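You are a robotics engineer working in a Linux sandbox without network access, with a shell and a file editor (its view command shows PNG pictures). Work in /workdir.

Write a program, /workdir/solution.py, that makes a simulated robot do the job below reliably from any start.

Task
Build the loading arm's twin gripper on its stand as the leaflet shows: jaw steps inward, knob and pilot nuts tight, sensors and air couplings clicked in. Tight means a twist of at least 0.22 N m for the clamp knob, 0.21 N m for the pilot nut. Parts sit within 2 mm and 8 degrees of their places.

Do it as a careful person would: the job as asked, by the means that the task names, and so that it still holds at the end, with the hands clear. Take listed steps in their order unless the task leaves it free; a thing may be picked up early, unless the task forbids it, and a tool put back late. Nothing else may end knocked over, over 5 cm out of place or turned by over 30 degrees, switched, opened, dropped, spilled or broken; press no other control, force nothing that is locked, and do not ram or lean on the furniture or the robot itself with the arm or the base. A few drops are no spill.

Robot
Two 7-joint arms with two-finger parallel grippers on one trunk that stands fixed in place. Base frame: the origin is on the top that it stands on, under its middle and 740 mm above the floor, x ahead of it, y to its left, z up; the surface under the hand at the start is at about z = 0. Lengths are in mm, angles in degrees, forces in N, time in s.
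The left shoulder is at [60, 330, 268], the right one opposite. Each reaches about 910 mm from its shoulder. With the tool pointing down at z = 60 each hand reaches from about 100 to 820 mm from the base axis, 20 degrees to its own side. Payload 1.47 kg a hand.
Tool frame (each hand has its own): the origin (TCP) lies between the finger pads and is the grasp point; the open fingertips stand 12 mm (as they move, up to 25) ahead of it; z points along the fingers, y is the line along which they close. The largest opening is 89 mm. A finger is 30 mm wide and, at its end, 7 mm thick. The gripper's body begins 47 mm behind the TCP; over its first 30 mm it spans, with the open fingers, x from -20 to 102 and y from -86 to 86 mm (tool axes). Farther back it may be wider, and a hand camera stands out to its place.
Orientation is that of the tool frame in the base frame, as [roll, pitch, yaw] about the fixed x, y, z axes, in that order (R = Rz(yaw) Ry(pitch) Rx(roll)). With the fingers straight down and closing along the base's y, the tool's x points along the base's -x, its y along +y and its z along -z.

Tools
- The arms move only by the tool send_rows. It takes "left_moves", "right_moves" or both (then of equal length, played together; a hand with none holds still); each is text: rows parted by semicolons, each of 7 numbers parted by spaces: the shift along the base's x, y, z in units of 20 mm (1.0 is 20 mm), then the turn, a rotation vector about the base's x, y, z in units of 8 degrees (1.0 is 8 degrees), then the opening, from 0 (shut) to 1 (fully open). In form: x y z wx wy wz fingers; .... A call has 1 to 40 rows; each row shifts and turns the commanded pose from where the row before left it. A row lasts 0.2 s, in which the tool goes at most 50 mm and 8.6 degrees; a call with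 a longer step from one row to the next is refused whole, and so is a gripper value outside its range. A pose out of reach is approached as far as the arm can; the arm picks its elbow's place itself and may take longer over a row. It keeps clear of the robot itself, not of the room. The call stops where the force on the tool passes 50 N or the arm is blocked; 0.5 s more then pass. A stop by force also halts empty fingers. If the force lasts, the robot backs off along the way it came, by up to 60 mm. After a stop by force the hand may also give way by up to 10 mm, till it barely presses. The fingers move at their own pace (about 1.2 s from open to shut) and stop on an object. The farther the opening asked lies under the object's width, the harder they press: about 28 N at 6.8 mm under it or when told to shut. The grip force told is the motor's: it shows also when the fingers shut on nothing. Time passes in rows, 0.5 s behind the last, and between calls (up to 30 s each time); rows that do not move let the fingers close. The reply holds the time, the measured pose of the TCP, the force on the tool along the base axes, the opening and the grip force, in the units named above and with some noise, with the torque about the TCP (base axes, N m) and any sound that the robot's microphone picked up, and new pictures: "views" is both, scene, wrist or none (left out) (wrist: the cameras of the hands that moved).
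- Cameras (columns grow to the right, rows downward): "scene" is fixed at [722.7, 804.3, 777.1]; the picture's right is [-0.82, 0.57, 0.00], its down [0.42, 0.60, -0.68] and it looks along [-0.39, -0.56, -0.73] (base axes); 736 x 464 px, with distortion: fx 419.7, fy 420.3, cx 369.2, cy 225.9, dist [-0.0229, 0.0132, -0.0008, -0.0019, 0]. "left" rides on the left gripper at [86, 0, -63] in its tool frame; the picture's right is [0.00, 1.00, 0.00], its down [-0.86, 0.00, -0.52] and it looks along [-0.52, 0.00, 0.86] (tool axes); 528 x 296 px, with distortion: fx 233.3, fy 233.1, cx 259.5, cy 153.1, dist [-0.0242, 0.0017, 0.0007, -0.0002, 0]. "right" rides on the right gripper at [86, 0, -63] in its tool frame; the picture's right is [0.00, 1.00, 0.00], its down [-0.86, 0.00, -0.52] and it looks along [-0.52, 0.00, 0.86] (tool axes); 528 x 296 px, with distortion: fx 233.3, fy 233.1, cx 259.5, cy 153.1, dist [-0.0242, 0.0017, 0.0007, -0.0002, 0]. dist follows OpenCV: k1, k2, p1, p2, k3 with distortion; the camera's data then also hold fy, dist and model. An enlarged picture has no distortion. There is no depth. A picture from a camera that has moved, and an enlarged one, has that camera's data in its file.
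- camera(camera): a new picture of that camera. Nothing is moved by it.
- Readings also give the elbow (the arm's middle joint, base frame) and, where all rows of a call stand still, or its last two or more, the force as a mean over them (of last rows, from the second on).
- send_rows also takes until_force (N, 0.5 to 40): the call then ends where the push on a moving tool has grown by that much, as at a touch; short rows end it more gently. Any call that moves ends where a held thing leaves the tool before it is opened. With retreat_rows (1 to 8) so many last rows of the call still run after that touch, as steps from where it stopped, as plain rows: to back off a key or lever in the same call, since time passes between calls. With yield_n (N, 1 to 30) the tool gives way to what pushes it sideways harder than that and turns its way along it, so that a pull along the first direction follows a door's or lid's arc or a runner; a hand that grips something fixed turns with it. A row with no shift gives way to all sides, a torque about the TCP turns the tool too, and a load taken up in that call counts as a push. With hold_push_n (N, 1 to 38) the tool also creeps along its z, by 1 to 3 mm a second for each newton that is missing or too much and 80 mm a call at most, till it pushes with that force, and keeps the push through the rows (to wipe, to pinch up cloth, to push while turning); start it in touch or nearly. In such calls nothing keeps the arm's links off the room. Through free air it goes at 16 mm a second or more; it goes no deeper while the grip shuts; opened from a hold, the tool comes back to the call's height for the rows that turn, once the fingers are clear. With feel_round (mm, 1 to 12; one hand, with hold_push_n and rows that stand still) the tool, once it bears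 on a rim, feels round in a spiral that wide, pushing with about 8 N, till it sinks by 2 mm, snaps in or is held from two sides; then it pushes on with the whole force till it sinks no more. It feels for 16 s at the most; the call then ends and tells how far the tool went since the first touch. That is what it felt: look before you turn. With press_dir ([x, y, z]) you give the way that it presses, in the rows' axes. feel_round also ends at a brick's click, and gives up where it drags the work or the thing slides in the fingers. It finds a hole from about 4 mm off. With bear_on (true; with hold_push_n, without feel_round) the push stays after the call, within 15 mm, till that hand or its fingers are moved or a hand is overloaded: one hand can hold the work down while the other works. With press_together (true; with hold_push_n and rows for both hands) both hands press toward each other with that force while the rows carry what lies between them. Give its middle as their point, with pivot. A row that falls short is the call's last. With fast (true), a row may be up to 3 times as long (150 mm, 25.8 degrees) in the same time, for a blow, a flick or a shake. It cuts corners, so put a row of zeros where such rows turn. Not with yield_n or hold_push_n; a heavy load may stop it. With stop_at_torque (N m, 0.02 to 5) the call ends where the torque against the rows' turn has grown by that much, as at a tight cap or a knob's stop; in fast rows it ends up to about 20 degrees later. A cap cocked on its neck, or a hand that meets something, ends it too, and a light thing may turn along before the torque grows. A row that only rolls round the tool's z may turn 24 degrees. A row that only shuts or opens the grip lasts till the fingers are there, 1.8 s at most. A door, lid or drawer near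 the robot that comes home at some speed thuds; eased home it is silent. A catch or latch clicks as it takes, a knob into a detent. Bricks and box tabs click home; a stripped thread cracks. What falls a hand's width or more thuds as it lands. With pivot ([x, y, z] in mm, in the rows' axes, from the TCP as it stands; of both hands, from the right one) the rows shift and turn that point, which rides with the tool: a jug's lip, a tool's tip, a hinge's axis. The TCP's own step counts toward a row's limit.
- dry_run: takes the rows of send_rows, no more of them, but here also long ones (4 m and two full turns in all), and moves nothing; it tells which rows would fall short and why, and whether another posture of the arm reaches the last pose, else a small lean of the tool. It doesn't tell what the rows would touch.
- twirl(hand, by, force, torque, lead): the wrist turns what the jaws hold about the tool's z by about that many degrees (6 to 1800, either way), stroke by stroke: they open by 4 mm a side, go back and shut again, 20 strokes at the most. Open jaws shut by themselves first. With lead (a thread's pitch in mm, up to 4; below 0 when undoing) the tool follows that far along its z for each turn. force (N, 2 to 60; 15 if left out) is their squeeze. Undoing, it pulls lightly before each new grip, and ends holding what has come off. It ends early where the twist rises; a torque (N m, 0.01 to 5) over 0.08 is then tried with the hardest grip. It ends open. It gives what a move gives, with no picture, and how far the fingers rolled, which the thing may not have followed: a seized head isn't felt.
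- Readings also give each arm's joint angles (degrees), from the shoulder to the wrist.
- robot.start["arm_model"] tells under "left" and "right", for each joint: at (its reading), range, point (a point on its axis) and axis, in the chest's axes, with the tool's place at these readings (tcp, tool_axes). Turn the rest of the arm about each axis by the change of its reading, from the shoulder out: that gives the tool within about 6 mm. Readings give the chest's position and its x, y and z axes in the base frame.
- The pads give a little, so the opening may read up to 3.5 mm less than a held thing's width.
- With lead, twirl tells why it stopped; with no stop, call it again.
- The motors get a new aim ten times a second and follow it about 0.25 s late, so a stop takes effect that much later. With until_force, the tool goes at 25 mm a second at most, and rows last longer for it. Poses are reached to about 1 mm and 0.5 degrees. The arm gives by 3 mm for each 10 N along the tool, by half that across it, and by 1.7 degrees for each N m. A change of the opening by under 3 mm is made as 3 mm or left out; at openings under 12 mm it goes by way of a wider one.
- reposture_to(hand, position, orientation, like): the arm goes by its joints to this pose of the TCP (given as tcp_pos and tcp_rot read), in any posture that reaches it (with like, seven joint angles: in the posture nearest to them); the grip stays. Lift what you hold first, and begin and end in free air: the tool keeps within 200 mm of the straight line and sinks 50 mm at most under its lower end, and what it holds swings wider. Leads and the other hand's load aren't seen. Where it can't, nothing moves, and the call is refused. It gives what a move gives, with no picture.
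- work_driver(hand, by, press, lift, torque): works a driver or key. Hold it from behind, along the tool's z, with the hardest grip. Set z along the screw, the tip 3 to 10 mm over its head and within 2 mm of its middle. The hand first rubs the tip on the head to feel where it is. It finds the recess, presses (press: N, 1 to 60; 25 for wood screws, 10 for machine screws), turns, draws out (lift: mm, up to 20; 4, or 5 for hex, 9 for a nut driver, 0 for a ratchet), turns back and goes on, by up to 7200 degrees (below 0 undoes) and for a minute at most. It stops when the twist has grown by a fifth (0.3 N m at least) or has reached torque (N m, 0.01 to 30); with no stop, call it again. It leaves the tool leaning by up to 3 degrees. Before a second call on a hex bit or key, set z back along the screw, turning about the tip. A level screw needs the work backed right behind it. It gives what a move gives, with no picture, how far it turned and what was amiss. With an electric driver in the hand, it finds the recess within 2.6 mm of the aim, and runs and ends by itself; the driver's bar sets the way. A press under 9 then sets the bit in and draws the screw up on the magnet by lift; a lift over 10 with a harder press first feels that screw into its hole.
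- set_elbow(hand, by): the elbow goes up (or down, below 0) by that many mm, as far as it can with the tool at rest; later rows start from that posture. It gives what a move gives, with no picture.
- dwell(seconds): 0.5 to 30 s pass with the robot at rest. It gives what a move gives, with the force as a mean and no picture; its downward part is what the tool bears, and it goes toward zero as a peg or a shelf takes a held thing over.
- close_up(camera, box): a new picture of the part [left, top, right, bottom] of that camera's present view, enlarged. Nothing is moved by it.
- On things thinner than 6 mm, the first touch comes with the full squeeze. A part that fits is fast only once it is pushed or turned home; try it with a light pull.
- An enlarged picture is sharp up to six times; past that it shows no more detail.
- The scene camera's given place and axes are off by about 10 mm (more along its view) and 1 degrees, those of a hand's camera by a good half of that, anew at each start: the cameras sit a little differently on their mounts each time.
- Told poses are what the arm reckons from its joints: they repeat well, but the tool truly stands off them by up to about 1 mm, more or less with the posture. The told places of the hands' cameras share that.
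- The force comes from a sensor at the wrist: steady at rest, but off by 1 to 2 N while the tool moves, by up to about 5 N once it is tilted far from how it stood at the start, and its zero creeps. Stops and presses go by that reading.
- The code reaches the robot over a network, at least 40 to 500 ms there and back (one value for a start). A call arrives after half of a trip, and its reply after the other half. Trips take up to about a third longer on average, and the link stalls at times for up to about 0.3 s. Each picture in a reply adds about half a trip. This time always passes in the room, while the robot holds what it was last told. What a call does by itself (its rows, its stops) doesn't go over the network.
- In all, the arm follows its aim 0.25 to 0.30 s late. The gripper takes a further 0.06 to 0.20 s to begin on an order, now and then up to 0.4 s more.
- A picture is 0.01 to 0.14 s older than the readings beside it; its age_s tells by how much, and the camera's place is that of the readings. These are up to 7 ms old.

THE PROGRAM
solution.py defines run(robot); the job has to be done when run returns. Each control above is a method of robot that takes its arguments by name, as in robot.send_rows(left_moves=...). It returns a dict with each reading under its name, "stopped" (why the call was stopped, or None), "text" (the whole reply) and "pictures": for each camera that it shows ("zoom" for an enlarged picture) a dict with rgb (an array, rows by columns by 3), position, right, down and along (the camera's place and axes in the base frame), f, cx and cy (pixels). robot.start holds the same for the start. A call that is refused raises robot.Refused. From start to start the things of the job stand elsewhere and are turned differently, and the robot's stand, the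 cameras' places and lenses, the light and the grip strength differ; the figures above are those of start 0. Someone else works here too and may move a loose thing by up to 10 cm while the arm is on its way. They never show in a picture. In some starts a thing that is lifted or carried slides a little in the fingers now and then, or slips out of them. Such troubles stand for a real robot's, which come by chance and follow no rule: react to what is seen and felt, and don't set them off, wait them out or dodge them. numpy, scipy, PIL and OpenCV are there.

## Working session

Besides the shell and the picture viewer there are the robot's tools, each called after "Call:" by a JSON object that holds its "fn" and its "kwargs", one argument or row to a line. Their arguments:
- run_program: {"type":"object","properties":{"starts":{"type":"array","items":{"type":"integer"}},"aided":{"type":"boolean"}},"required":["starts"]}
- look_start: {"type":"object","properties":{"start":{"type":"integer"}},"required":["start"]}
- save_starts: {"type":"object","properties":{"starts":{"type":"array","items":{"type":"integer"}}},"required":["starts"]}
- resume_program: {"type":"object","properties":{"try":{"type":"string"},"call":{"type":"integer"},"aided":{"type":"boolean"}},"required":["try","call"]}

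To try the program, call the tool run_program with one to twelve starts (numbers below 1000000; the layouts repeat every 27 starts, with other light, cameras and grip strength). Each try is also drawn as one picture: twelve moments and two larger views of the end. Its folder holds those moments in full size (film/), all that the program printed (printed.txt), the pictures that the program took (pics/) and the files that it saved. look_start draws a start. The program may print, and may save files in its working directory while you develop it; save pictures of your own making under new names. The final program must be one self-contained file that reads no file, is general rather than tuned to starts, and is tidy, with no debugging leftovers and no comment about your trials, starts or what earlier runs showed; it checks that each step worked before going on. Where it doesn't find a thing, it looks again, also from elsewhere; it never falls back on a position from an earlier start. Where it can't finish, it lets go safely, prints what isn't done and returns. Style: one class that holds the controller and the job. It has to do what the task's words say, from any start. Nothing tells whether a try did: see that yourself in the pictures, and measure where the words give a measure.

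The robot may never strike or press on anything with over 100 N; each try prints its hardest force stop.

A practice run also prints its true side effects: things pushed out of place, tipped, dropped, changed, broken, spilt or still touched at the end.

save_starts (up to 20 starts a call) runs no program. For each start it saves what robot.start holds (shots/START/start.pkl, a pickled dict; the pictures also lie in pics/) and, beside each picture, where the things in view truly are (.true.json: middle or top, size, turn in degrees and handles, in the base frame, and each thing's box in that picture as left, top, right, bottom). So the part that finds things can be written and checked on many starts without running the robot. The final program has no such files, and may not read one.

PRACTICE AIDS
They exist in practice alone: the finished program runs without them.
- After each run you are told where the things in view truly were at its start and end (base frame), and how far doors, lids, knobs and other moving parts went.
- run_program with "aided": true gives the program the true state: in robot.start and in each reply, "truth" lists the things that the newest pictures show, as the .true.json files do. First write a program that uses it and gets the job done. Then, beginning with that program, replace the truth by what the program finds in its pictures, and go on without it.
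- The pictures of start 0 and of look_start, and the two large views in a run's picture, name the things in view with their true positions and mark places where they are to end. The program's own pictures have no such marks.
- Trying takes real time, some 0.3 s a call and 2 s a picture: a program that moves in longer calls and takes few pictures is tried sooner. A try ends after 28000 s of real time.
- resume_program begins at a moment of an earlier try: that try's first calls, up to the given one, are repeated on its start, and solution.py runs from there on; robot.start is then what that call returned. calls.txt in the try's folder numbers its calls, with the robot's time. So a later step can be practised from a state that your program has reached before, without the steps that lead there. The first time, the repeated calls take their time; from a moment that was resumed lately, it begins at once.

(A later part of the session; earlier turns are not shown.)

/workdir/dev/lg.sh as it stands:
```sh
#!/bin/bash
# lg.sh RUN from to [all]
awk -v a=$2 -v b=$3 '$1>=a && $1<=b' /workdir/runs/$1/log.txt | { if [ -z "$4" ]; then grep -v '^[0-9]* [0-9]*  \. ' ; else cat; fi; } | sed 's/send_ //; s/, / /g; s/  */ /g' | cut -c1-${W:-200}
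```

```bash
cd /workdir; for r in 1 2 27 31 36 37 46; do echo == $r; grep -B4 'slipped out' runs/015_start$r/log.txt | sed 's/send_ //; s/, / /g; s/  */ /g' | grep -v PRINT| cut -c1-250 | sed "s/(the readings are from after the stop)//; s/the commanded pose is now the measured one//"; done | head -120
```

```text
== 1
489 1640 . 5 [ 472. -480.2 80.7] F [0.3 0.8 0.0] w 22.9 J3 -14 J7 -164 
490 1644 . 11 {'until_force': 7} [ 472. -480. 26.5] F [0.3 0.3 0.3] w 22.9 J3 -14 J7 -166 
491 1645 . 1 [ 472.2 -480.1 27. ] F [0.0 0.6 0.2] w 13.3 J3 -14 J7 -166 
492 1648 . 9 [ 471.8 -480.4 82.4] F [0.1 0.5 0.0] w 0.0 J3 -16 J7 -165 ['stopped in row 9 (right hand): the held thing left the tool; ']
== 2
203 566 . 5 [328.7 366.4 94.6] F [0.9 0.6 0.1] w 22.1 J3 14 J7 142 
204 569 . 11 {'until_force': 7} [328.3 365.9 41.2] F [1.1 0.2 -0.2] w 22.1 J3 16 J7 143 
205 570 . 1 [328.2 365.8 41.1] F [1.2 0.2 -0.2] w 11.5 J3 16 J7 143 
206 574 . 9 [327.8 365.8 109.5] F [1.1 0.6 -0.3] w 0.0 J3 14 J7 142 ['stopped in row 9 (left hand): the held thing left the tool; ']
--
357 871 . 5 [417.1 532.9 94.2] F [1.0 0.0 -0.1] w 21.6 J3 -11 J7 0 
358 874 . 11 {'until_force': 7} [417.4 533.1 40.8] F [1.2 0.0 0.1] w 21.6 J3 -11 J7 -2 
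359 875 . 1 [417.4 533.1 40.7] F [1.1 -0.4 0.2] w 12.0 J3 -11 J7 -2 
360 878 . 9 [417.4 533. 108.8] F [0.7 -0.4 -0.7] w 0.0 J3 -11 J7 0 ['stopped in row 9 (left hand): the held thing left the tool; ']
--
876 1818 . 5 [495.8 519.8 80.4] F [1.1 -0.2 -0.9] w 36.0 J3 -13 J7 2 
877 1820 . 11 {'until_force': 7} [495. 519.9 26. ] F [1.5 0.0 -0.8] w 36.0 J3 -11 J7 0 
878 1822 . 1 [495.1 519.9 26. ] F [1.4 0.0 -0.3] w 25.9 J3 -11 J7 0 
879 1824 . 9 [495.3 519.6 93.7] F [1.8 -0.5 -0.9] w 0.0 J3 -13 J7 2 ['stopped in row 9 (left hand): the held thing left the tool; ']
== 27
267 781 . 9 [ 76.5 -61.8 103.7] F [0.4 0.1 -0.1] w 11.7 J3 19 J7 2 
269 789 . 30 [451.6 490.5 104.1] F [-0.2 -0.1 -0.2] w 11.7 J3 -33 J7 -2 
270 790 . set_e 1 {'by': 250} [451.9 490.4 104.4] F [-0.3 -0.3 -0.1] w 11.7 J3 -33 J7 -2 ['left OOR: row 1']
271 791 . 11 {'until_force': 9} [451.9 490.4 86.7] F [-0.1 0.0 0.0] w 0.0 J3 -32 J7 -3 ['stopped in row 4 (left hand): the held thing left the tool; ']
--
443 1360 . 1 {'until_force': 6} [307.2 137.5 142.3] F [0.0 0.1 0.4] w 0.0 J3 0 J7 4 
444 1362 . twirl 1 {'by': -1800 'force': 20 'lead': -2.6} [307.2 137.5 142.2] F [0.0 0.1 0.3] w 0.0 J3 0 J7 4 ['fingers rolled: 0.0' 'strokes: 0' 'stopped: the jaws are shut and hold nothing']
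445 1364 . 3 [306.7 138.1 165.3] F [0.7 -0.1 0.3] w 0.0 J3 1 J7 4 
== 31
150 470 . 5 [408.5 359. 106.1] F [0.3 -0.5 -0.1] w 25.6 J3 -14 J7 13 
151 472 . 11 {'until_force': 7} [409. 358.9 52.3] F [0.1 -0.5 0.0] w 25.6 J3 -14 J7 10 
152 474 . 1 [408.9 358.8 52.5] F [-0.1 -0.6 0.5] w 14.8 J3 -14 J7 11 
153 477 . 9 [408.6 359.5 114.2] F [0.4 -0.3 0.1] w 0.0 J3 -13 J7 14 ['stopped in row 9 (left hand): the held thing left the tool; ']
--
282 746 . 5 [150.5 232.7 89.1] F [1.0 0.0 -1.0] w 22.8 J3 10 J7 -30 
283 749 . 11 {'until_force': 7} [150.4 232.4 35.1] F [1.0 -0.4 -1.4] w 22.8 J3 12 J7 -24 
284 750 . 1 [150.3 232.4 35.5] F [0.5 -0.2 0.1] w 11.6 J3 12 J7 -24 
285 754 . 9 [151. 232.5 103.5] F [0.8 0.0 -0.9] w 0.0 J3 10 J7 -31 ['stopped in row 9 (left hand): the held thing left the tool; ']
--
355 938 . 11 {'until_force': 7} [439. 491.2 41.1] F [0.3 -1.1 0.0] w 22.0 J3 -14 J7 -55 
356 940 . 1 [439.5 491.3 41.1] F [-0.1 -1.1 -0.1] w 11.6 J3 -14 J7 -56 
357 943 . 9 [439.4 491.7 109.6] F [-0.2 -1.1 -0.5] w 11.6 J3 -15 J7 -52 
359 944 . 22 [327.9 444. 109.6] F [0.0 -0.9 -0.1] w 0.0 J3 -13 J7 -46 ['stopped in row 4 (left hand): the held thing left the tool; ']
--
439 1098 . 11 {'until_force': 7} [458.4 183.5 27.3] F [-0.2 -0.9 -0.2] w 22.0 J3 8 J7 -107 
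440 1099 . 1 [458.4 183.4 27.4] F [-0.2 -0.9 0.0] w 12.0 J3 8 J7 -107 
441 1102 . 9 [458.5 183.5 95.8] F [-0.1 -0.9 -0.4] w 12.0 J3 9 J7 -107 
443 1107 . 30 [490.7 366.6 164.9] F [0.1 -0.7 -0.3] w 0.0 J3 0 J7 -40 ['heard: thud' 'stopped in row 17 (left hand): the held thing left the tool; ']
--
509 1233 . 5 [758.6 209.9 92.4] F [0.3 -0.6 -0.5] w 36.4 J3 3 J7 -3 
510 1236 . 11 {'until_force': 7} [758.7 210. 39.3] F [0.1 -1.1 -0.2] w 36.4 J3 3 J7 -3 
511 1237 . 1 [758.4 210. 38.8] F [-0.1 -1.1 0.0] w 26.0 J3 3 J7 -3 
512 1240 . 9 [758.9 210. 106.2] F [0.2 -1.2 -0.5] w 0.0 J3 3 J7 -4 ['stopped in row 9 (left hand): the held thing left the tool; ']
--
717 2003 . 5 [136.9 178. 81.8] F [-1.1 -0.3 -0.7] w 22.8 J3 34 J7 33 
718 2006 . 11 {'until_force': 7} [137.6 178. 27.8] F [-1.1 -0.1 -0.5] w 22.8 J3 28 J7 38 
719 2007 . 1 [137.6 177.9 27.8] F [-1.3 0.1 -0.4] w 12.8 J3 28 J7 38 
720 2010 . 9 [136.9 177.4 83. ] F [-1.2 -0.3 -0.3] w 0.0 J3 34 J7 32 ['stopped in row 9 (right hand): the held thing left the tool; ']
--
760 2103 . 11 {'until_force': 7} [434.7 593.3 26.7] F [0.2 -0.4 0.9] w 22.8 J3 -11 J7 -155 
761 2104 . 1 [434.6 593.3 26.7] F [0.3 -0.6 1.0] w 12.8 J3 -11 J7 -155 
762 2107 . 9 [434.6 592.6 94.4] F [0.4 -0.4 0.4] w 12.8 J3 -12 J7 -150 
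764 2111 . 29 [284.5 438.4 136.4] F [-0.2 -1.1 -0.9] w 0.0 J3 10 J7 -91 ['stopped in row 14 (left hand): the held thing left the tool; ']
== 36
214 596 . 5 [330.7 53.5 95.1] F [-0.2 0.3 -0.7] w 22.1 J3 23 J7 -41 
215 599 . 11 {'until_force': 7} [331.2 54. 40.7] F [0.0 0.1 -0.3] w 22.1 J3 22 J7 -35 
216 600 . 1 [331.1 54. 40.7] F [-0.1 0.1 -0.4] w 11.5 J3 22 J7 -35 
217 603 . 9 [330.6 53.2 100.1] F [-0.2 0.4 -0.2] w 0.0 J3 23 J7 -41 ['stopped in row 9 (left hand): the held thing left the tool; ']
--
384 955 . 11 {'until_force': 7} [531.1 530.6 38.9] F [0.0 -0.1 -0.6] w 35.6 J3 -23 J7 25 
385 956 . 1 [530.9 530.4 38.6] F [-0.1 -0.2 -0.5] w 25.5 J3 -23 J7 25 
386 959 . 9 [530.4 530.3 106.6] F [0.1 0.1 -0.7] w 25.5 J3 -26 J7 29 
388 960 . 25 [521.4 526. 106.3] F [-0.2 0.1 -0.7] w 0.0 J3 -26 J7 29 ['stopped in row 1 (left hand): the held thing left the tool; ']
--
467 1453 . 11 {'until_force': 7} [ 125.9 -170.8 26.9] F [-0.1 1.2 -1.4] w 22.7 J3 -17 J7 -152 
468 1455 . 1 [ 126. -171. 27.] F [0.1 0.5 -0.9] w 13.2 J3 -17 J7 -152 
469 1458 . 9 [ 125.6 -171.3 94.7] F [-0.2 0.8 -1.5] w 13.2 J3 -19 J7 -146 
471 1465 . 40 [460.8 140.6 173.2] F [0.1 1.0 -0.8] w 0.0 J3 -62 J7 -34 ['heard: thud' 'stopped in row 27 (left hand): the held thing left the tool; ']
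== 37
184 530 . 5 [721.9 397.6 105.3] F [0.2 -0.3 -0.1] w 25.6 J3 -6 J7 -23 
185 533 . 11 {'until_force': 7} [721.9 397.4 51.4] F [0.2 -0.4 0.2] w 25.6 J3 -5 J7 -23 
186 534 . 1 [721.9 397.4 51.3] F [0.2 -0.3 0.0] w 15.5 J3 -5 J7 -23 
187 537 . 9 [721.5 397.6 112.6] F [0.4 -0.3 -0.3] w 0.0 J3 -5 J7 -23 ['stopped in row 9 (left hand): the held thing left the tool; ']
--
269 712 . 11 {'until_force': 7} [212.7 1.7 40.9] F [0.5 -0.3 -0.1] w 22.3 J3 1 J7 -82 
270 714 . 1 [212.6 1.7 40.9] F [0.5 -0.1 0.2] w 11.5 J3 1 J7 -82 
271 717 . 9 [212.4 2.4 109.3] F [0.5 -0.2 -0.5] w 11.5 J3 2 J7 -83 
273 719 . 27 [266.6 37.1 138.4] F [0.5 0.0 0.0] w 0.0 J3 0 J7 -61 ['stopped in row 7 (left hand): the held thing left the tool; ']
--
325 825 . 5 [44.8 94.6 83.3] F [0.5 -0.2 0.1] w 36.4 J3 8 J7 63 
326 828 . 11 {'until_force': 7} [45.1 96. 29.7] F [0.5 -0.3 0.0] w 36.4 J3 6 J7 51 
327 830 . 1 [45.2 96.1 29.6] F [0.5 -0.1 0.1] w 25.9 J3 6 J7 51 
328 833 . 9 [44.8 96.2 97. ] F [0.6 -0.1 -0.2] w 0.0 J3 7 J7 65 ['stopped in row 9 (left hand): the held thing left the tool; ']
--
548 1248 . 9 [451.9 491.9 94.9] F [0.7 -0.1 -0.3] w 25.9 J3 -18 J7 5 
550 1250 . 6 [538.5 402.6 95. ] F [0.4 -0.1 -0.3] w 25.9 J3 -9 J7 -11 
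551 1253 . 11 {'until_force': 9} [538.6 403.4 40.8] F [0.6 -0.1 -0.3] w 25.9 J3 -8 J7 -12 
552 1255 . 14 {'until_force': 4} [539.5 403.2 36.8] F [0.2 -0.2 0.9] w 0.0 J3 -8 J7 -12 ['stopped in row 6 (left hand): the held thing left the tool; ']
--
702 1520 . 5 [537.3 404.6 80.7] F [0.6 -0.1 -0.1] w 36.0 J3 0 J7 -8 
703 1523 . 11 {'until_force': 7} [537.1 404.5 26.4] F [0.5 0.0 0.0] w 36.0 J3 0 J7 -8 
704 1524 . 1 [537.2 404.5 26.6] F [0.6 0.1 0.3] w 25.9 J3 0 J7 -8 
705 1528 . 9 [537.3 404.2 95. ] F [0.5 0.0 -0.2] w 0.0 J3 0 J7 -8 ['stopped in row 9 (left hand): the held thing left the tool; ']
== 46
291 919 . 11 {'until_force': 7} [ 182.4 -124.5 41.2] F [-0.2 0.5 0.9] w 22.1 J3 28 J7 -60 
292 921 . 1 [ 182.4 -124.4 41.3] F [-0.2 0.4 1.1] w 12.0 J3 28 J7 -60 
293 924 . 9 [ 181.9 -124.4 108.8] F [-0.2 0.5 0.1] w 12.0 J3 33 J7 -66 
295 930 . 39 [362.4 97.2 168.8] F [-0.1 0.0 0.9] w 0.0 J3 18 J7 8 ['stopped in row 22 (left hand): the held thing left the tool; ']
--
325 989 . 5 [278.9 267.7 95.9] F [-0.1 0.2 0.5] w 22.1 J3 -23 J7 -128 
326 992 . 11 {'until_force': 7} [279.4 267.9 42.4] F [-0.3 0.3 0.6] w 22.1 J3 -26 J7 -128 
327 994 . 1 [279.3 267.8 42.6] F [0.2 0.4 1.0] w 11.5 J3 -26 J7 -128 
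328 997 . 9 [279.8 267.9 95.2] F [-0.1 0.5 1.2] w 0.0 J3 -23 J7 -128 ['stopped in row 8 (left hand): the held thing left the tool; ']
```

```bash
cd /workdir; W=170 dev/lg.sh 015_start2 195 520 | grep -v -E 'STAND|SEAT'
```

```text
198 553 CHECK jaw 0
198 553 STEP 7 jaw real 1030 cpu 124
202 563 INSPECT jaw[-42 -90 0] y-66 t0 e0.60 c0.89 -> jaw[-44 -90 0] y-67 t0 e0.67 c0.98
202 563 GRASP left jaw direct cost 26 lean 0 open 22 [328.5 366.3 40.9]
206 574 PRINT Setback: the jaw slipped out of the fingers.
208 576 STEP 7 jaw real 1054 cpu 127
217 589 SEARCH left 72 {'rack': 1 'rest': 1 'jaw': 5 'cover': 2 'nut': 1 'coupling': 2 'sensor': 2}
221 607 INSPECT jaw[ 32 -103 0] y78 t0 e0.59 c0.89 -> jaw[ 33 -103 0] y78 t0 e0.80 c0.94
225 616 INSPECT jaw[ 33 -103 0] y78 t0 e0.80 c0.94 -> jaw[ 33 -105 0] y78 t0 e0.74 c0.91
229 630 INSPECT jaw[ 275 -210 0] y-71 t0 e0.60 c0.91 -> jaw[ 273 -210 0] y-69 t0 e0.70 c0.97
229 630 GRASP left jaw move cost 98 lean 30 open 36 [ 25.7 223.9 30.1]
245 666 INSPECT jaw[-229 -150 0] y134 t0 e0.00 c0.00 -> jaw[-230 -151 0] y133 t0 e0.69 c0.93
245 666 GRASP left jaw direct cost 16 lean 0 open 22 [432. 537.7 40.9]
252 679 HELD [-0.2 0. -0.1] [-0. -0. 0.] 0.37
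262 693 CHECK jaw 0
262 693 STEP 8 jaw real 1211 cpu 146
266 700 INSPECT jaw[ -38 -148 16] y126 t136 e0.53 c0.91 -> jaw[ -42 -143 0] y127 t0 e0.55 c0.91
269 708 INSPECT jaw[ -42 -143 0] y127 t0 e0.55 c0.91 -> jaw[ -42 -142 0] y-53 t0 e0.52 c0.93
272 716 INSPECT jaw[ -42 -142 0] y-53 t0 e0.52 c0.93 -> jaw[ -48 -135 0] y-52 t0 e0.57 c0.89
272 716 GRASP left jaw direct cost 28 lean 0 open 22 [298.2 399.5 40.9]
279 729 HELD SLID [4.6 7.24] [ 0. -0.1 4.6] [ 0. 7.2 -0. ] 0.51
279 729 PRINT Setback: the jaw has slid in the fingers.
286 743 STEP 8 jaw real 1279 cpu 154
289 745 INSPECT jaw[ -49 -132 -3] y-52 t7 e0.00 c0.00 -> jaw[ -38 -148 16] y127 t136 e0.75 c0.97
292 752 INSPECT jaw[ 34 -104 0] y80 t0 e0.75 c0.92 -> jaw[ 33 -103 0] y81 t0 e0.60 c0.93
292 752 GRASP left jaw direct cost 81 lean 0 open 22 [283.3 302.5 43.4]
299 768 HELD [-0.2 0.2 -0.1] [-0. -0. 0.] 0.56
311 784 CHECK jaw 0
311 784 STEP 9 jaw real 1356 cpu 162
314 789 INSPECT jaw[ 14 -168 0] y-159 t0 e0.58 c0.94 -> jaw[ 14 -168 0] y-159 t0 e0.69 c0.95
314 789 GRASP left jaw move cost 43 lean 10 open 22 [244. 387.5 37.2]
327 812 INSPECT jaw[-231 -149 0] y165 t0 e0.00 c0.00 -> jaw[-231 -150 0] y164 t0 e0.65 c0.91
327 812 GRASP left jaw direct cost 12 lean 0 open 22 [432.8 541.6 40.9]
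334 827 HELD [-0.2 0.1 -0.1] [-0. -0. 0.] 0.55
340 835 CHECK jaw 0
340 835 STEP 10 jaw real 1436 cpu 169
343 842 INSPECT jaw[ 118 -118 0] y-43 t0 e0.55 c0.91 -> jaw[ 118 -119 0] y-43 t0 e0.80 c0.94
343 842 GRASP left jaw move cost 52 lean 19 open 22 [197.7 270.2 36.5]
356 869 INSPECT jaw[-230 -151 3] y-14 t0 e0.00 c0.00 -> jaw[-229 -150 0] y-15 t0 e0.78 c0.96
356 869 GRASP left jaw direct cost 15 lean 0 open 22 [417.4 533. 40.9]
360 878 PRINT Setback: the jaw slipped out of the fingers.
362 881 STEP 10 jaw real 1496 cpu 175
370 887 SEARCH left 110 {'rack': 1 'rest': 1 'jaw': 2 'cover': 2 'nut': 1 'coupling': 2 'sensor': 2}
373 895 INSPECT jaw[ -38 -147 16] y127 t136 e0.54 c0.94 -> jaw[ -40 -145 0] y127 t0 e0.56 c0.65
376 897 INSPECT jaw[ -40 -145 0] y127 t0 e0.56 c0.65 -> jaw[ -39 -147 0] y127 t0 e0.52 c0.67
376 897 GRASP left jaw direct cost 68 lean 0 open 22 [300. 399.1 40.9]
384 917 HELD SLID [ 1.18 23.26] [-0.1 -0. -1.2] [ 0. -23.3 -0. ] 0.48
384 917 PRINT Setback: the jaw has slid in the fingers.
391 938 STEP 10 jaw real 1578 cpu 183
394 945 INSPECT jaw[-160 -140 6] y-139 t90 e0.59 c0.93 -> jaw[-158 -141 6] y-139 t90 e0.71 c0.96
394 945 GRASP left jaw move cost 62 lean 0 open 36 [374.2 481.1 26.8]
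407 973 INSPECT jaw[ -45 -139 0] y127 t23 e0.00 c0.00 -> jaw[ -43 -142 0] y-52 t0 e0.55 c0.98
411 982 INSPECT jaw[ -43 -142 0] y-52 t0 e0.55 c0.98 -> jaw[ -38 -147 13] y126 t90 e0.61 c0.89
414 987 INSPECT jaw[-275 -206 6] y-104 t89 e0.00 c0.00 -> jaw[-275 -206 6] y-105 t90 e0.71 c0.94
414 987 GRASP left jaw move cost 63 lean 0 open 36 [412. 605. 26.8]
427 1009 INSPECT jaw[-276 -86 6] y-104 t90 e0.00 c0.00 -> jaw[-276 -86 6] y-105 t90 e0.63 c0.94
427 1009 GRASP left jaw move cost 52 lean 0 open 36 [497. 520.9 26.8]
440 1033 INSPECT jaw[-244 -207 6] y-104 t89 e0.00 c0.00 -> jaw[-244 -206 6] y-104 t90 e0.69 c0.92
440 1033 GRASP left jaw move cost 52 lean 0 open 36 [389.8 583.8 26.8]
453 1057 INSPECT jaw[-274 -86 6] y-105 t90 e0.00 c0.00 -> jaw[-274 -86 6] y-105 t90 e0.65 c0.94
453 1057 GRASP left jaw move cost 52 lean 0 open 36 [496. 519.4 26.8]
466 1080 INSPECT jaw[-244 -206 6] y-104 t90 e0.00 c0.00 -> jaw[-244 -206 6] y-104 t90 e0.71 c0.94
466 1080 GRASP left jaw move cost 52 lean 0 open 36 [390. 584.1 26.8]
479 1103 INSPECT jaw[-274 -87 6] y-104 t89 e0.00 c0.00 -> jaw[-274 -87 6] y-104 t90 e0.63 c0.95
479 1103 GRASP left jaw move cost 52 lean 0 open 36 [495.3 520.5 26.8]
492 1125 INSPECT jaw[-244 -206 6] y-104 t90 e0.00 c0.00 -> jaw[-244 -206 6] y-105 t90 e0.68 c0.94
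492 1125 GRASP left jaw move cost 52 lean 0 open 36 [390. 583.9 26.8]
502 1147 PRINT Setback: no jaw can be got.
504 1150 STEP 10 jaw real 1822 cpu 208
507 1154 INSPECT jaw[-275 -85 6] y-104 t89 e0.00 c0.00 -> jaw[-275 -85 6] y-105 t90 e0.64 c0.94
507 1154 GRASP left jaw move cost 58 lean 0 open 36 [497.1 519.4 26.8]
520 1177 INSPECT jaw[-245 -205 6] y-104 t90 e0.00 c0.00 -> jaw[-245 -205 6] y-105 t90 e0.71 c0.95
520 1177 GRASP left jaw move cost 52 lean 0 open 36 [391.3 583.9 26.8]
```

```bash
cd /workdir; W=170 dev/lg.sh 015_start31 262 480 | grep -v -E 'STAND|SEAT'
```

```text
268 717 HELD [-0.1 0. -0. ] [-0. 0. -0.] 0.48
274 726 CHECK jaw 0
274 726 STEP 10 jaw real 1268 cpu 168
277 730 INSPECT jaw[-109 74 0] y-96 t0 e0.62 c0.69 -> jaw[-99 72 0] y-152 t0 e0.60 c0.94
281 744 INSPECT jaw[ 130 -177 0] y-156 t0 e0.73 c0.85 -> jaw[ 129 -177 0] y-155 t0 e0.89 c0.91
281 744 GRASP left jaw move cost 62 lean 30 open 22 [150.9 232.4 35.3]
285 754 PRINT Setback: the jaw slipped out of the fingers.
287 757 STEP 10 jaw real 1304 cpu 174
299 773 SEARCH left 90 {'rack': 1 'rest': 1 'jaw': 2 'cover': 2 'nut': 2 'coupling': 2 'sensor': 2}
303 798 INSPECT jaw[-99 72 0] y-152 t0 e0.60 c0.94 -> jaw[-100 72 0] y-152 t0 e0.84 c0.93
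303 798 GRASP left jaw move cost 80 lean 30 open 22 [488.9 215.4 38.3]
305 803 PRINT Setback: the fingers do not get round the jaw.
307 807 STEP 10 jaw real 1393 cpu 194
311 820 INSPECT jaw[-100 72 0] y-152 t0 e0.84 c0.93 -> jaw[-101 76 0] y-146 t0 e0.64 c0.66
315 827 INSPECT jaw[-79 68 0] y5 t0 e0.61 c0.90 -> jaw[-82 68 0] y7 t0 e0.56 c0.77
315 827 GRASP left jaw direct cost 70 lean 0 open 22 [461.9 192.8 42.4]
323 848 HELD SLID [ 5.93 24.1 ] [-0.1 -0. 5.9] [ 0. -24.1 -0. ] 0.46
323 848 PRINT Setback: the jaw has slid in the fingers.
330 866 STEP 10 jaw real 1474 cpu 209
330 866 NOWAY [492. 216. 97.]
333 878 INSPECT jaw[-101 75 0] y-147 t0 e0.58 c0.84 -> jaw[-101 75 0] y-145 t0 e0.79 c0.95
333 878 GRASP left jaw move cost 109 lean 30 open 22 [492.3 215.6 35.3]
335 887 PRINT Setback: the fingers do not get round the jaw.
337 891 STEP 10 jaw real 1506 cpu 219
337 891 NOWAY [492. 216. 97.]
340 902 INSPECT jaw[-101 75 0] y-145 t0 e0.79 c0.95 -> jaw[-100 76 0] y-145 t0 e0.65 c0.89
340 902 GRASP left jaw move cost 125 lean 30 open 22 [492.4 214.7 35.3]
353 932 INSPECT jaw[-260 -149 1] y-74 t0 e0.00 c0.00 -> jaw[-260 -150 0] y-74 t0 e0.78 c0.90
353 932 GRASP left jaw direct cost 16 lean 0 open 22 [439.3 491.7 40.9]
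359 944 PRINT Setback: the jaw slipped out of the fingers.
361 948 STEP 10 jaw real 1576 cpu 228
373 958 SEARCH left 103 {'rack': 1 'rest': 1 'jaw': 2 'cover': 2 'nut': 2 'coupling': 2 'sensor': 2}
376 964 INSPECT jaw[-239 -143 0] y-71 t0 e0.62 c0.74 -> jaw[-238 -142 0] y-73 t0 e0.75 c0.95
376 964 GRASP left jaw direct cost 23 lean 0 open 22 [429.5 470.6 40.9]
383 980 HELD [-0.1 -0. -0. ] [ 0. -0. -0.] 0.58
389 989 CHECK jaw 0
389 989 STEP 11 jaw real 1634 cpu 235
428 1040 SEARCH left 414 {'rack': 1 'rest': 1 'jaw': 1 'cover': 2 'nut': 2 'coupling': 2 'sensor': 2}
428 1040 rack[300 96 0] y0 t0 e0.86 c0.00; rest[ 0 140 0] y0 t0 e0.68 c0.00; nut[298 162 0] y135 t0 e0.59 c0.66; sensor[ 15 -113 9] y147 t93 e0.72 c0.82; nut[263 -55 0] y
431 1076 INSPECT jaw[-86 68 16] y13 t136 e0.54 c0.82 -> jaw[-82 69 0] y10 t0 e0.52 c0.64
434 1088 INSPECT jaw[-82 69 0] y10 t0 e0.52 c0.64 -> jaw[-85 68 16] y10 t136 e0.76 c0.91
437 1092 INSPECT jaw[-85 68 16] y10 t136 e0.76 c0.91 -> jaw[-85 68 16] y11 t136 e0.76 c0.89
437 1092 GRASP left jaw move cost 104 lean 3 open 22 [458.8 184.3 27.3]
443 1107 PRINT Setback: the jaw slipped out of the fingers.
445 1109 STEP 11 jaw real 1801 cpu 281
457 1120 SEARCH left 90 {'rack': 1 'rest': 1 'jaw': 1 'cover': 2 'nut': 2 'coupling': 2 'sensor': 2}
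460 1134 INSPECT jaw[-167 41 0] y-135 t0 e0.64 c0.84 -> jaw[-166 41 0] y-142 t0 e0.57 c0.94
460 1134 GRASP left jaw move cost 88 lean 0 open 36 [525.3 284.9 27.4]
473 1162 INSPECT jaw[-260 -150 1] y-74 t0 e0.00 c0.00 -> jaw[-260 -150 0] y-74 t0 e0.76 c0.96
473 1162 GRASP left jaw direct cost 17 lean 0 open 22 [439.1 491.3 40.9]
```

```bash
cd /workdir; W=200 dev/lg.sh 015_start27 420 470 all | sed 's/(the readings are from after the stop)//' ; W=150 dev/lg.sh 015_start27 470 640
```

```text
420 1297 . set_e 1 {'by': 250} [147.2 21.2 93.5] F [0.4 0.3 0.2] w 88.9 J3 30 J7 -11 ['left OOR: row 1']
421 1297 INSPECT nut[280 -30 0] y59 t0 e0.00 c0.00 -> nut[280 -30 0] y135 t0 e0.49 c0.72
421 1297 GRASP left nut direct cost 7 lean 0 open 37 [147.3 21.5 31.3]
422 1301 . 5 [147.5 21.4 85.3] F [-0.1 0.2 0.4] w 36.9 J3 31 J7 -11 
423 1304 . 11 {'until_force': 7} [147.3 21.5 31.7] F [0.0 -0.2 -0.2] w 36.9 J3 34 J7 -3 
424 1305 . 1 [147.3 21.7 31.5] F [0.5 0.0 0.0] w 27.3 J3 34 J7 -3 
425 1309 . 9 [146.9 21.2 99.2] F [0.2 0.1 -0.5] w 27.3 J3 30 J7 -11 
427 1311 . 7 [307.3 138.5 167.4] F [0.0 0.0 -0.8] w 27.3 J3 12 J7 -12 
428 1311 HELD [-0.2 -0. -0.1] [-0. 0. -0.] 0.66
428 1311 STAND [0.05 0.05 0.57] 0.02
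428 1311 SEAT [306.8 137.7 131.6] lean 0
429 1314 . 2 [306.3 137. 150.5] F [0.0 -0.1 -0.5] w 27.3 J3 12 J7 -13 
430 1316 . 7 {'until_force': 5} [306.7 137.4 140.3] F [0.0 0.5 -0.3] w 27.3 J3 12 J7 -13 
431 1319 . 11 [306.7 137.4 140.8] F [-1.0 -3.2 -1.0] w 27.3 J3 27 J7 62 
432 1343 . twirl 1 {'by': 1800 'force': 20 'torque': 0.3 'lead': 2.6} [311.6 140.9 143.5] F [0.2 0.3 0.1] w 0.0 J3 0 J7 4 ['fingers rolled: 250.0' 'strokes: 2' 'stopped: the grip shut on nothing']
433 1344 . 1 {'until_force': 6} [307.3 137.3 142.1] F [0.2 0.6 0.0] w 0.0 J3 0 J7 4 
434 1346 . twirl 1 {'by': 1800 'force': 20 'torque': 0.3 'lead': 2.6} [307.3 137.5 142. ] F [0.1 0.5 0.4] w 0.0 J3 0 J7 4 ['fingers rolled: 0.0' 'strokes: 0' 'stopped: the jaws are shut and hold nothi
435 1347 . 1 {'until_force': 6} [306.2 137.8 141.1] F [0.3 0.3 0.2] w 0.0 J3 1 J7 4 
436 1349 . twirl 1 {'by': 1800 'force': 20 'torque': 0.3 'lead': 2.6} [306.3 137.8 141.2] F [0.2 0.3 0.1] w 0.0 J3 1 J7 4 ['fingers rolled: 0.0' 'strokes: 0' 'stopped: the jaws are shut and hold nothi
437 1350 . 1 {'until_force': 6} [306.4 137.6 142.3] F [-0.2 0.3 0.3] w 0.0 J3 1 J7 4 
438 1352 . twirl 1 {'by': 1800 'force': 20 'torque': 0.3 'lead': 2.6} [306.3 137.6 142.2] F [-0.3 0.2 0.5] w 0.0 J3 1 J7 4 ['fingers rolled: 0.0' 'strokes: 0' 'stopped: the jaws are shut and hold noth
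439 1354 . 1 {'until_force': 6} [307.4 137.5 142.2] F [0.1 0.1 0.3] w 0.0 J3 0 J7 4 
440 1356 . twirl 1 {'by': 1800 'force': 20 'torque': 0.3 'lead': 2.6} [307.3 137.5 142.2] F [0.2 0.3 0.0] w 0.0 J3 0 J7 4 ['fingers rolled: 0.0' 'strokes: 0' 'stopped: the jaws are shut and hold nothi
441 1357 . 1 {'until_force': 6} [306.4 137.8 141. ] F [0.3 -0.1 0.0] w 0.0 J3 1 J7 4 
442 1359 . twirl 1 {'by': 1800 'force': 20 'torque': 0.3 'lead': 2.6} [306.5 137.8 141.1] F [0.7 -0.3 0.0] w 0.0 J3 1 J7 4 ['fingers rolled: 0.0' 'strokes: 0' 'stopped: the jaws are shut and hold noth
443 1360 . 1 {'until_force': 6} [307.2 137.5 142.3] F [0.0 0.1 0.4] w 0.0 J3 0 J7 4 
444 1362 . twirl 1 {'by': -1800 'force': 20 'lead': -2.6} [307.2 137.5 142.2] F [0.0 0.1 0.3] w 0.0 J3 0 J7 4 ['fingers rolled: 0.0' 'strokes: 0' 'stopped: the jaws are shut and hold nothing']
444 1362 PRINT Setback: the nut does not run down its thread and get tight.
445 1364 . 3 [306.7 138.1 165.3] F [0.7 -0.1 0.3] w 0.0 J3 1 J7 4 
445 1364 PRINT Setback: the nut slipped out of the fingers.
446 1365 . 1 [306.7 138.1 165.1] F [0.6 0.1 0.6] w 8.1 J3 1 J7 4 
447 1366 . 2 [307.1 137.8 175.7] F [0.1 -0.4 0.5] w 8.1 J3 1 J7 4 
447 1366 STEP 15 nut real 2506 cpu 225
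449 1371 . 15 [273.4 118.2 258.8] F [0.4 0.1 0.3] w 88.9 J3 -13 J7 -79 
453 1375 . 12 [241.8 94.9 228.6] F [0.1 0.0 0.4] w 88.9 J3 5 J7 -12 
457 1378 . 6 [208.8 100.7 227.7] F [0.5 0.3 0.2] w 88.9 J3 14 J7 18 
459 1378 SEARCH left 68 {'rack': 1 'rest': 1 'nut': 1 'coupling': 2 'sensor': 2}
461 1407 . 24 [548.1 67. 92.2] F [0.3 0.0 0.2] w 88.9 J3 13 J7 164 
462 1407 INSPECT nut[-36 233 0] y135 t0 e0.49 c0.77 -> nut[-41 233 0] y135 t0 e0.34 c0.51
462 1407 GRASP left nut move cost 65 lean 10 open 37 [551.5 69.8 29. ]
463 1411 . 5 [552. 69.5 82.9] F [0.0 0.1 0.0] w 37.7 J3 13 J7 164 
464 1414 . 11 {'until_force': 7} [551.9 69.9 28.8] F [0.3 0.2 0.4] w 37.7 J3 11 J7 164 
465 1416 . 1 [551.6 69.2 28.8] F [0.4 0.2 0.6] w 32.0 J3 11 J7 165 
465 1416 PRINT Setback: the nut is not between the pads as planned.
466 1417 . 1 [551.6 69.2 28.7] F [0.5 0.2 0.3] w 39.5 J3 11 J7 165 
467 1420 . 10 [551.8 70. 165.2] F [0.1 0.2 0.3] w 39.5 J3 12 J7 162 
467 1420 STEP 15 nut real 2582 cpu 250
469 1434 . 5 [557.2 66.1 93.3] F [-0.2 0.5 -0.1] w 88.9 J3 11 J7 157 
470 1434 INSPECT nut[-41 233 0] y135 t0 e0.34 c0.51 -> None
470 1434 INSPECT nut[-41 233 0] y135 t0 e0.34 c0.51 -> None
480 1451 SEARCH left 59 {'rack': 1 'rest': 1 'nut': 1 'coupling': 2 'sensor': 2}
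484 1474 INSPECT nut[-40 235 0] y135 t0 e0.35 c0.74 -> None
492 1485 SEARCH left 58 {'rack': 1 'rest': 1 'coupling': 2 'sensor': 2}
528 1536 SEARCH left 414 {'rack': 1 'rest': 1 'jaw': 1 'coupling': 2 'sensor': 2}
528 1536 rack[300 95 0] y0 t0 e0.74 c0.00; rest[ 0 141 0] y-179 t0 e0.65 c0.00; sensor[219 185 9] y93 t93 e0.65 c0.80; coupling[ 68 -229 10] y-113 t93
550 1596 CAL right [ 4.5 -0.4 -2. ] [367.1 197.6 -0.3] -135.19
584 1646 SEARCH right 414 {'rack': 1 'rest': 1 'nut': 1 'coupling': 2 'sensor': 2}
584 1646 rack[300 95 0] y0 t0 e0.74 c0.00; rest[ 0 141 0] y-179 t0 e0.65 c0.00; sensor[219 185 9] y93 t93 e0.65 c0.80; coupling[ 68 -229 10] y-113 t93
588 1686 INSPECT nut[-39 239 0] y135 t0 e0.53 c0.76 -> None
597 1701 SEARCH right 57 {'rack': 1 'rest': 1 'coupling': 2 'sensor': 2}
636 1759 SEARCH left 414 {'rack': 1 'rest': 1 'jaw': 1 'nut': 1 'coupling': 2 'sensor': 2}
636 1759 rack[300 95 0] y0 t0 e0.74 c0.00; rest[ 0 141 0] y-179 t0 e0.65 c0.00; sensor[219 185 9] y93 t93 e0.65 c0.80; coupling[ 68 -229 10] y-113 t93
639 1783 INSPECT nut[-45 228 14] y29 t90 e0.52 c0.86 -> None
```

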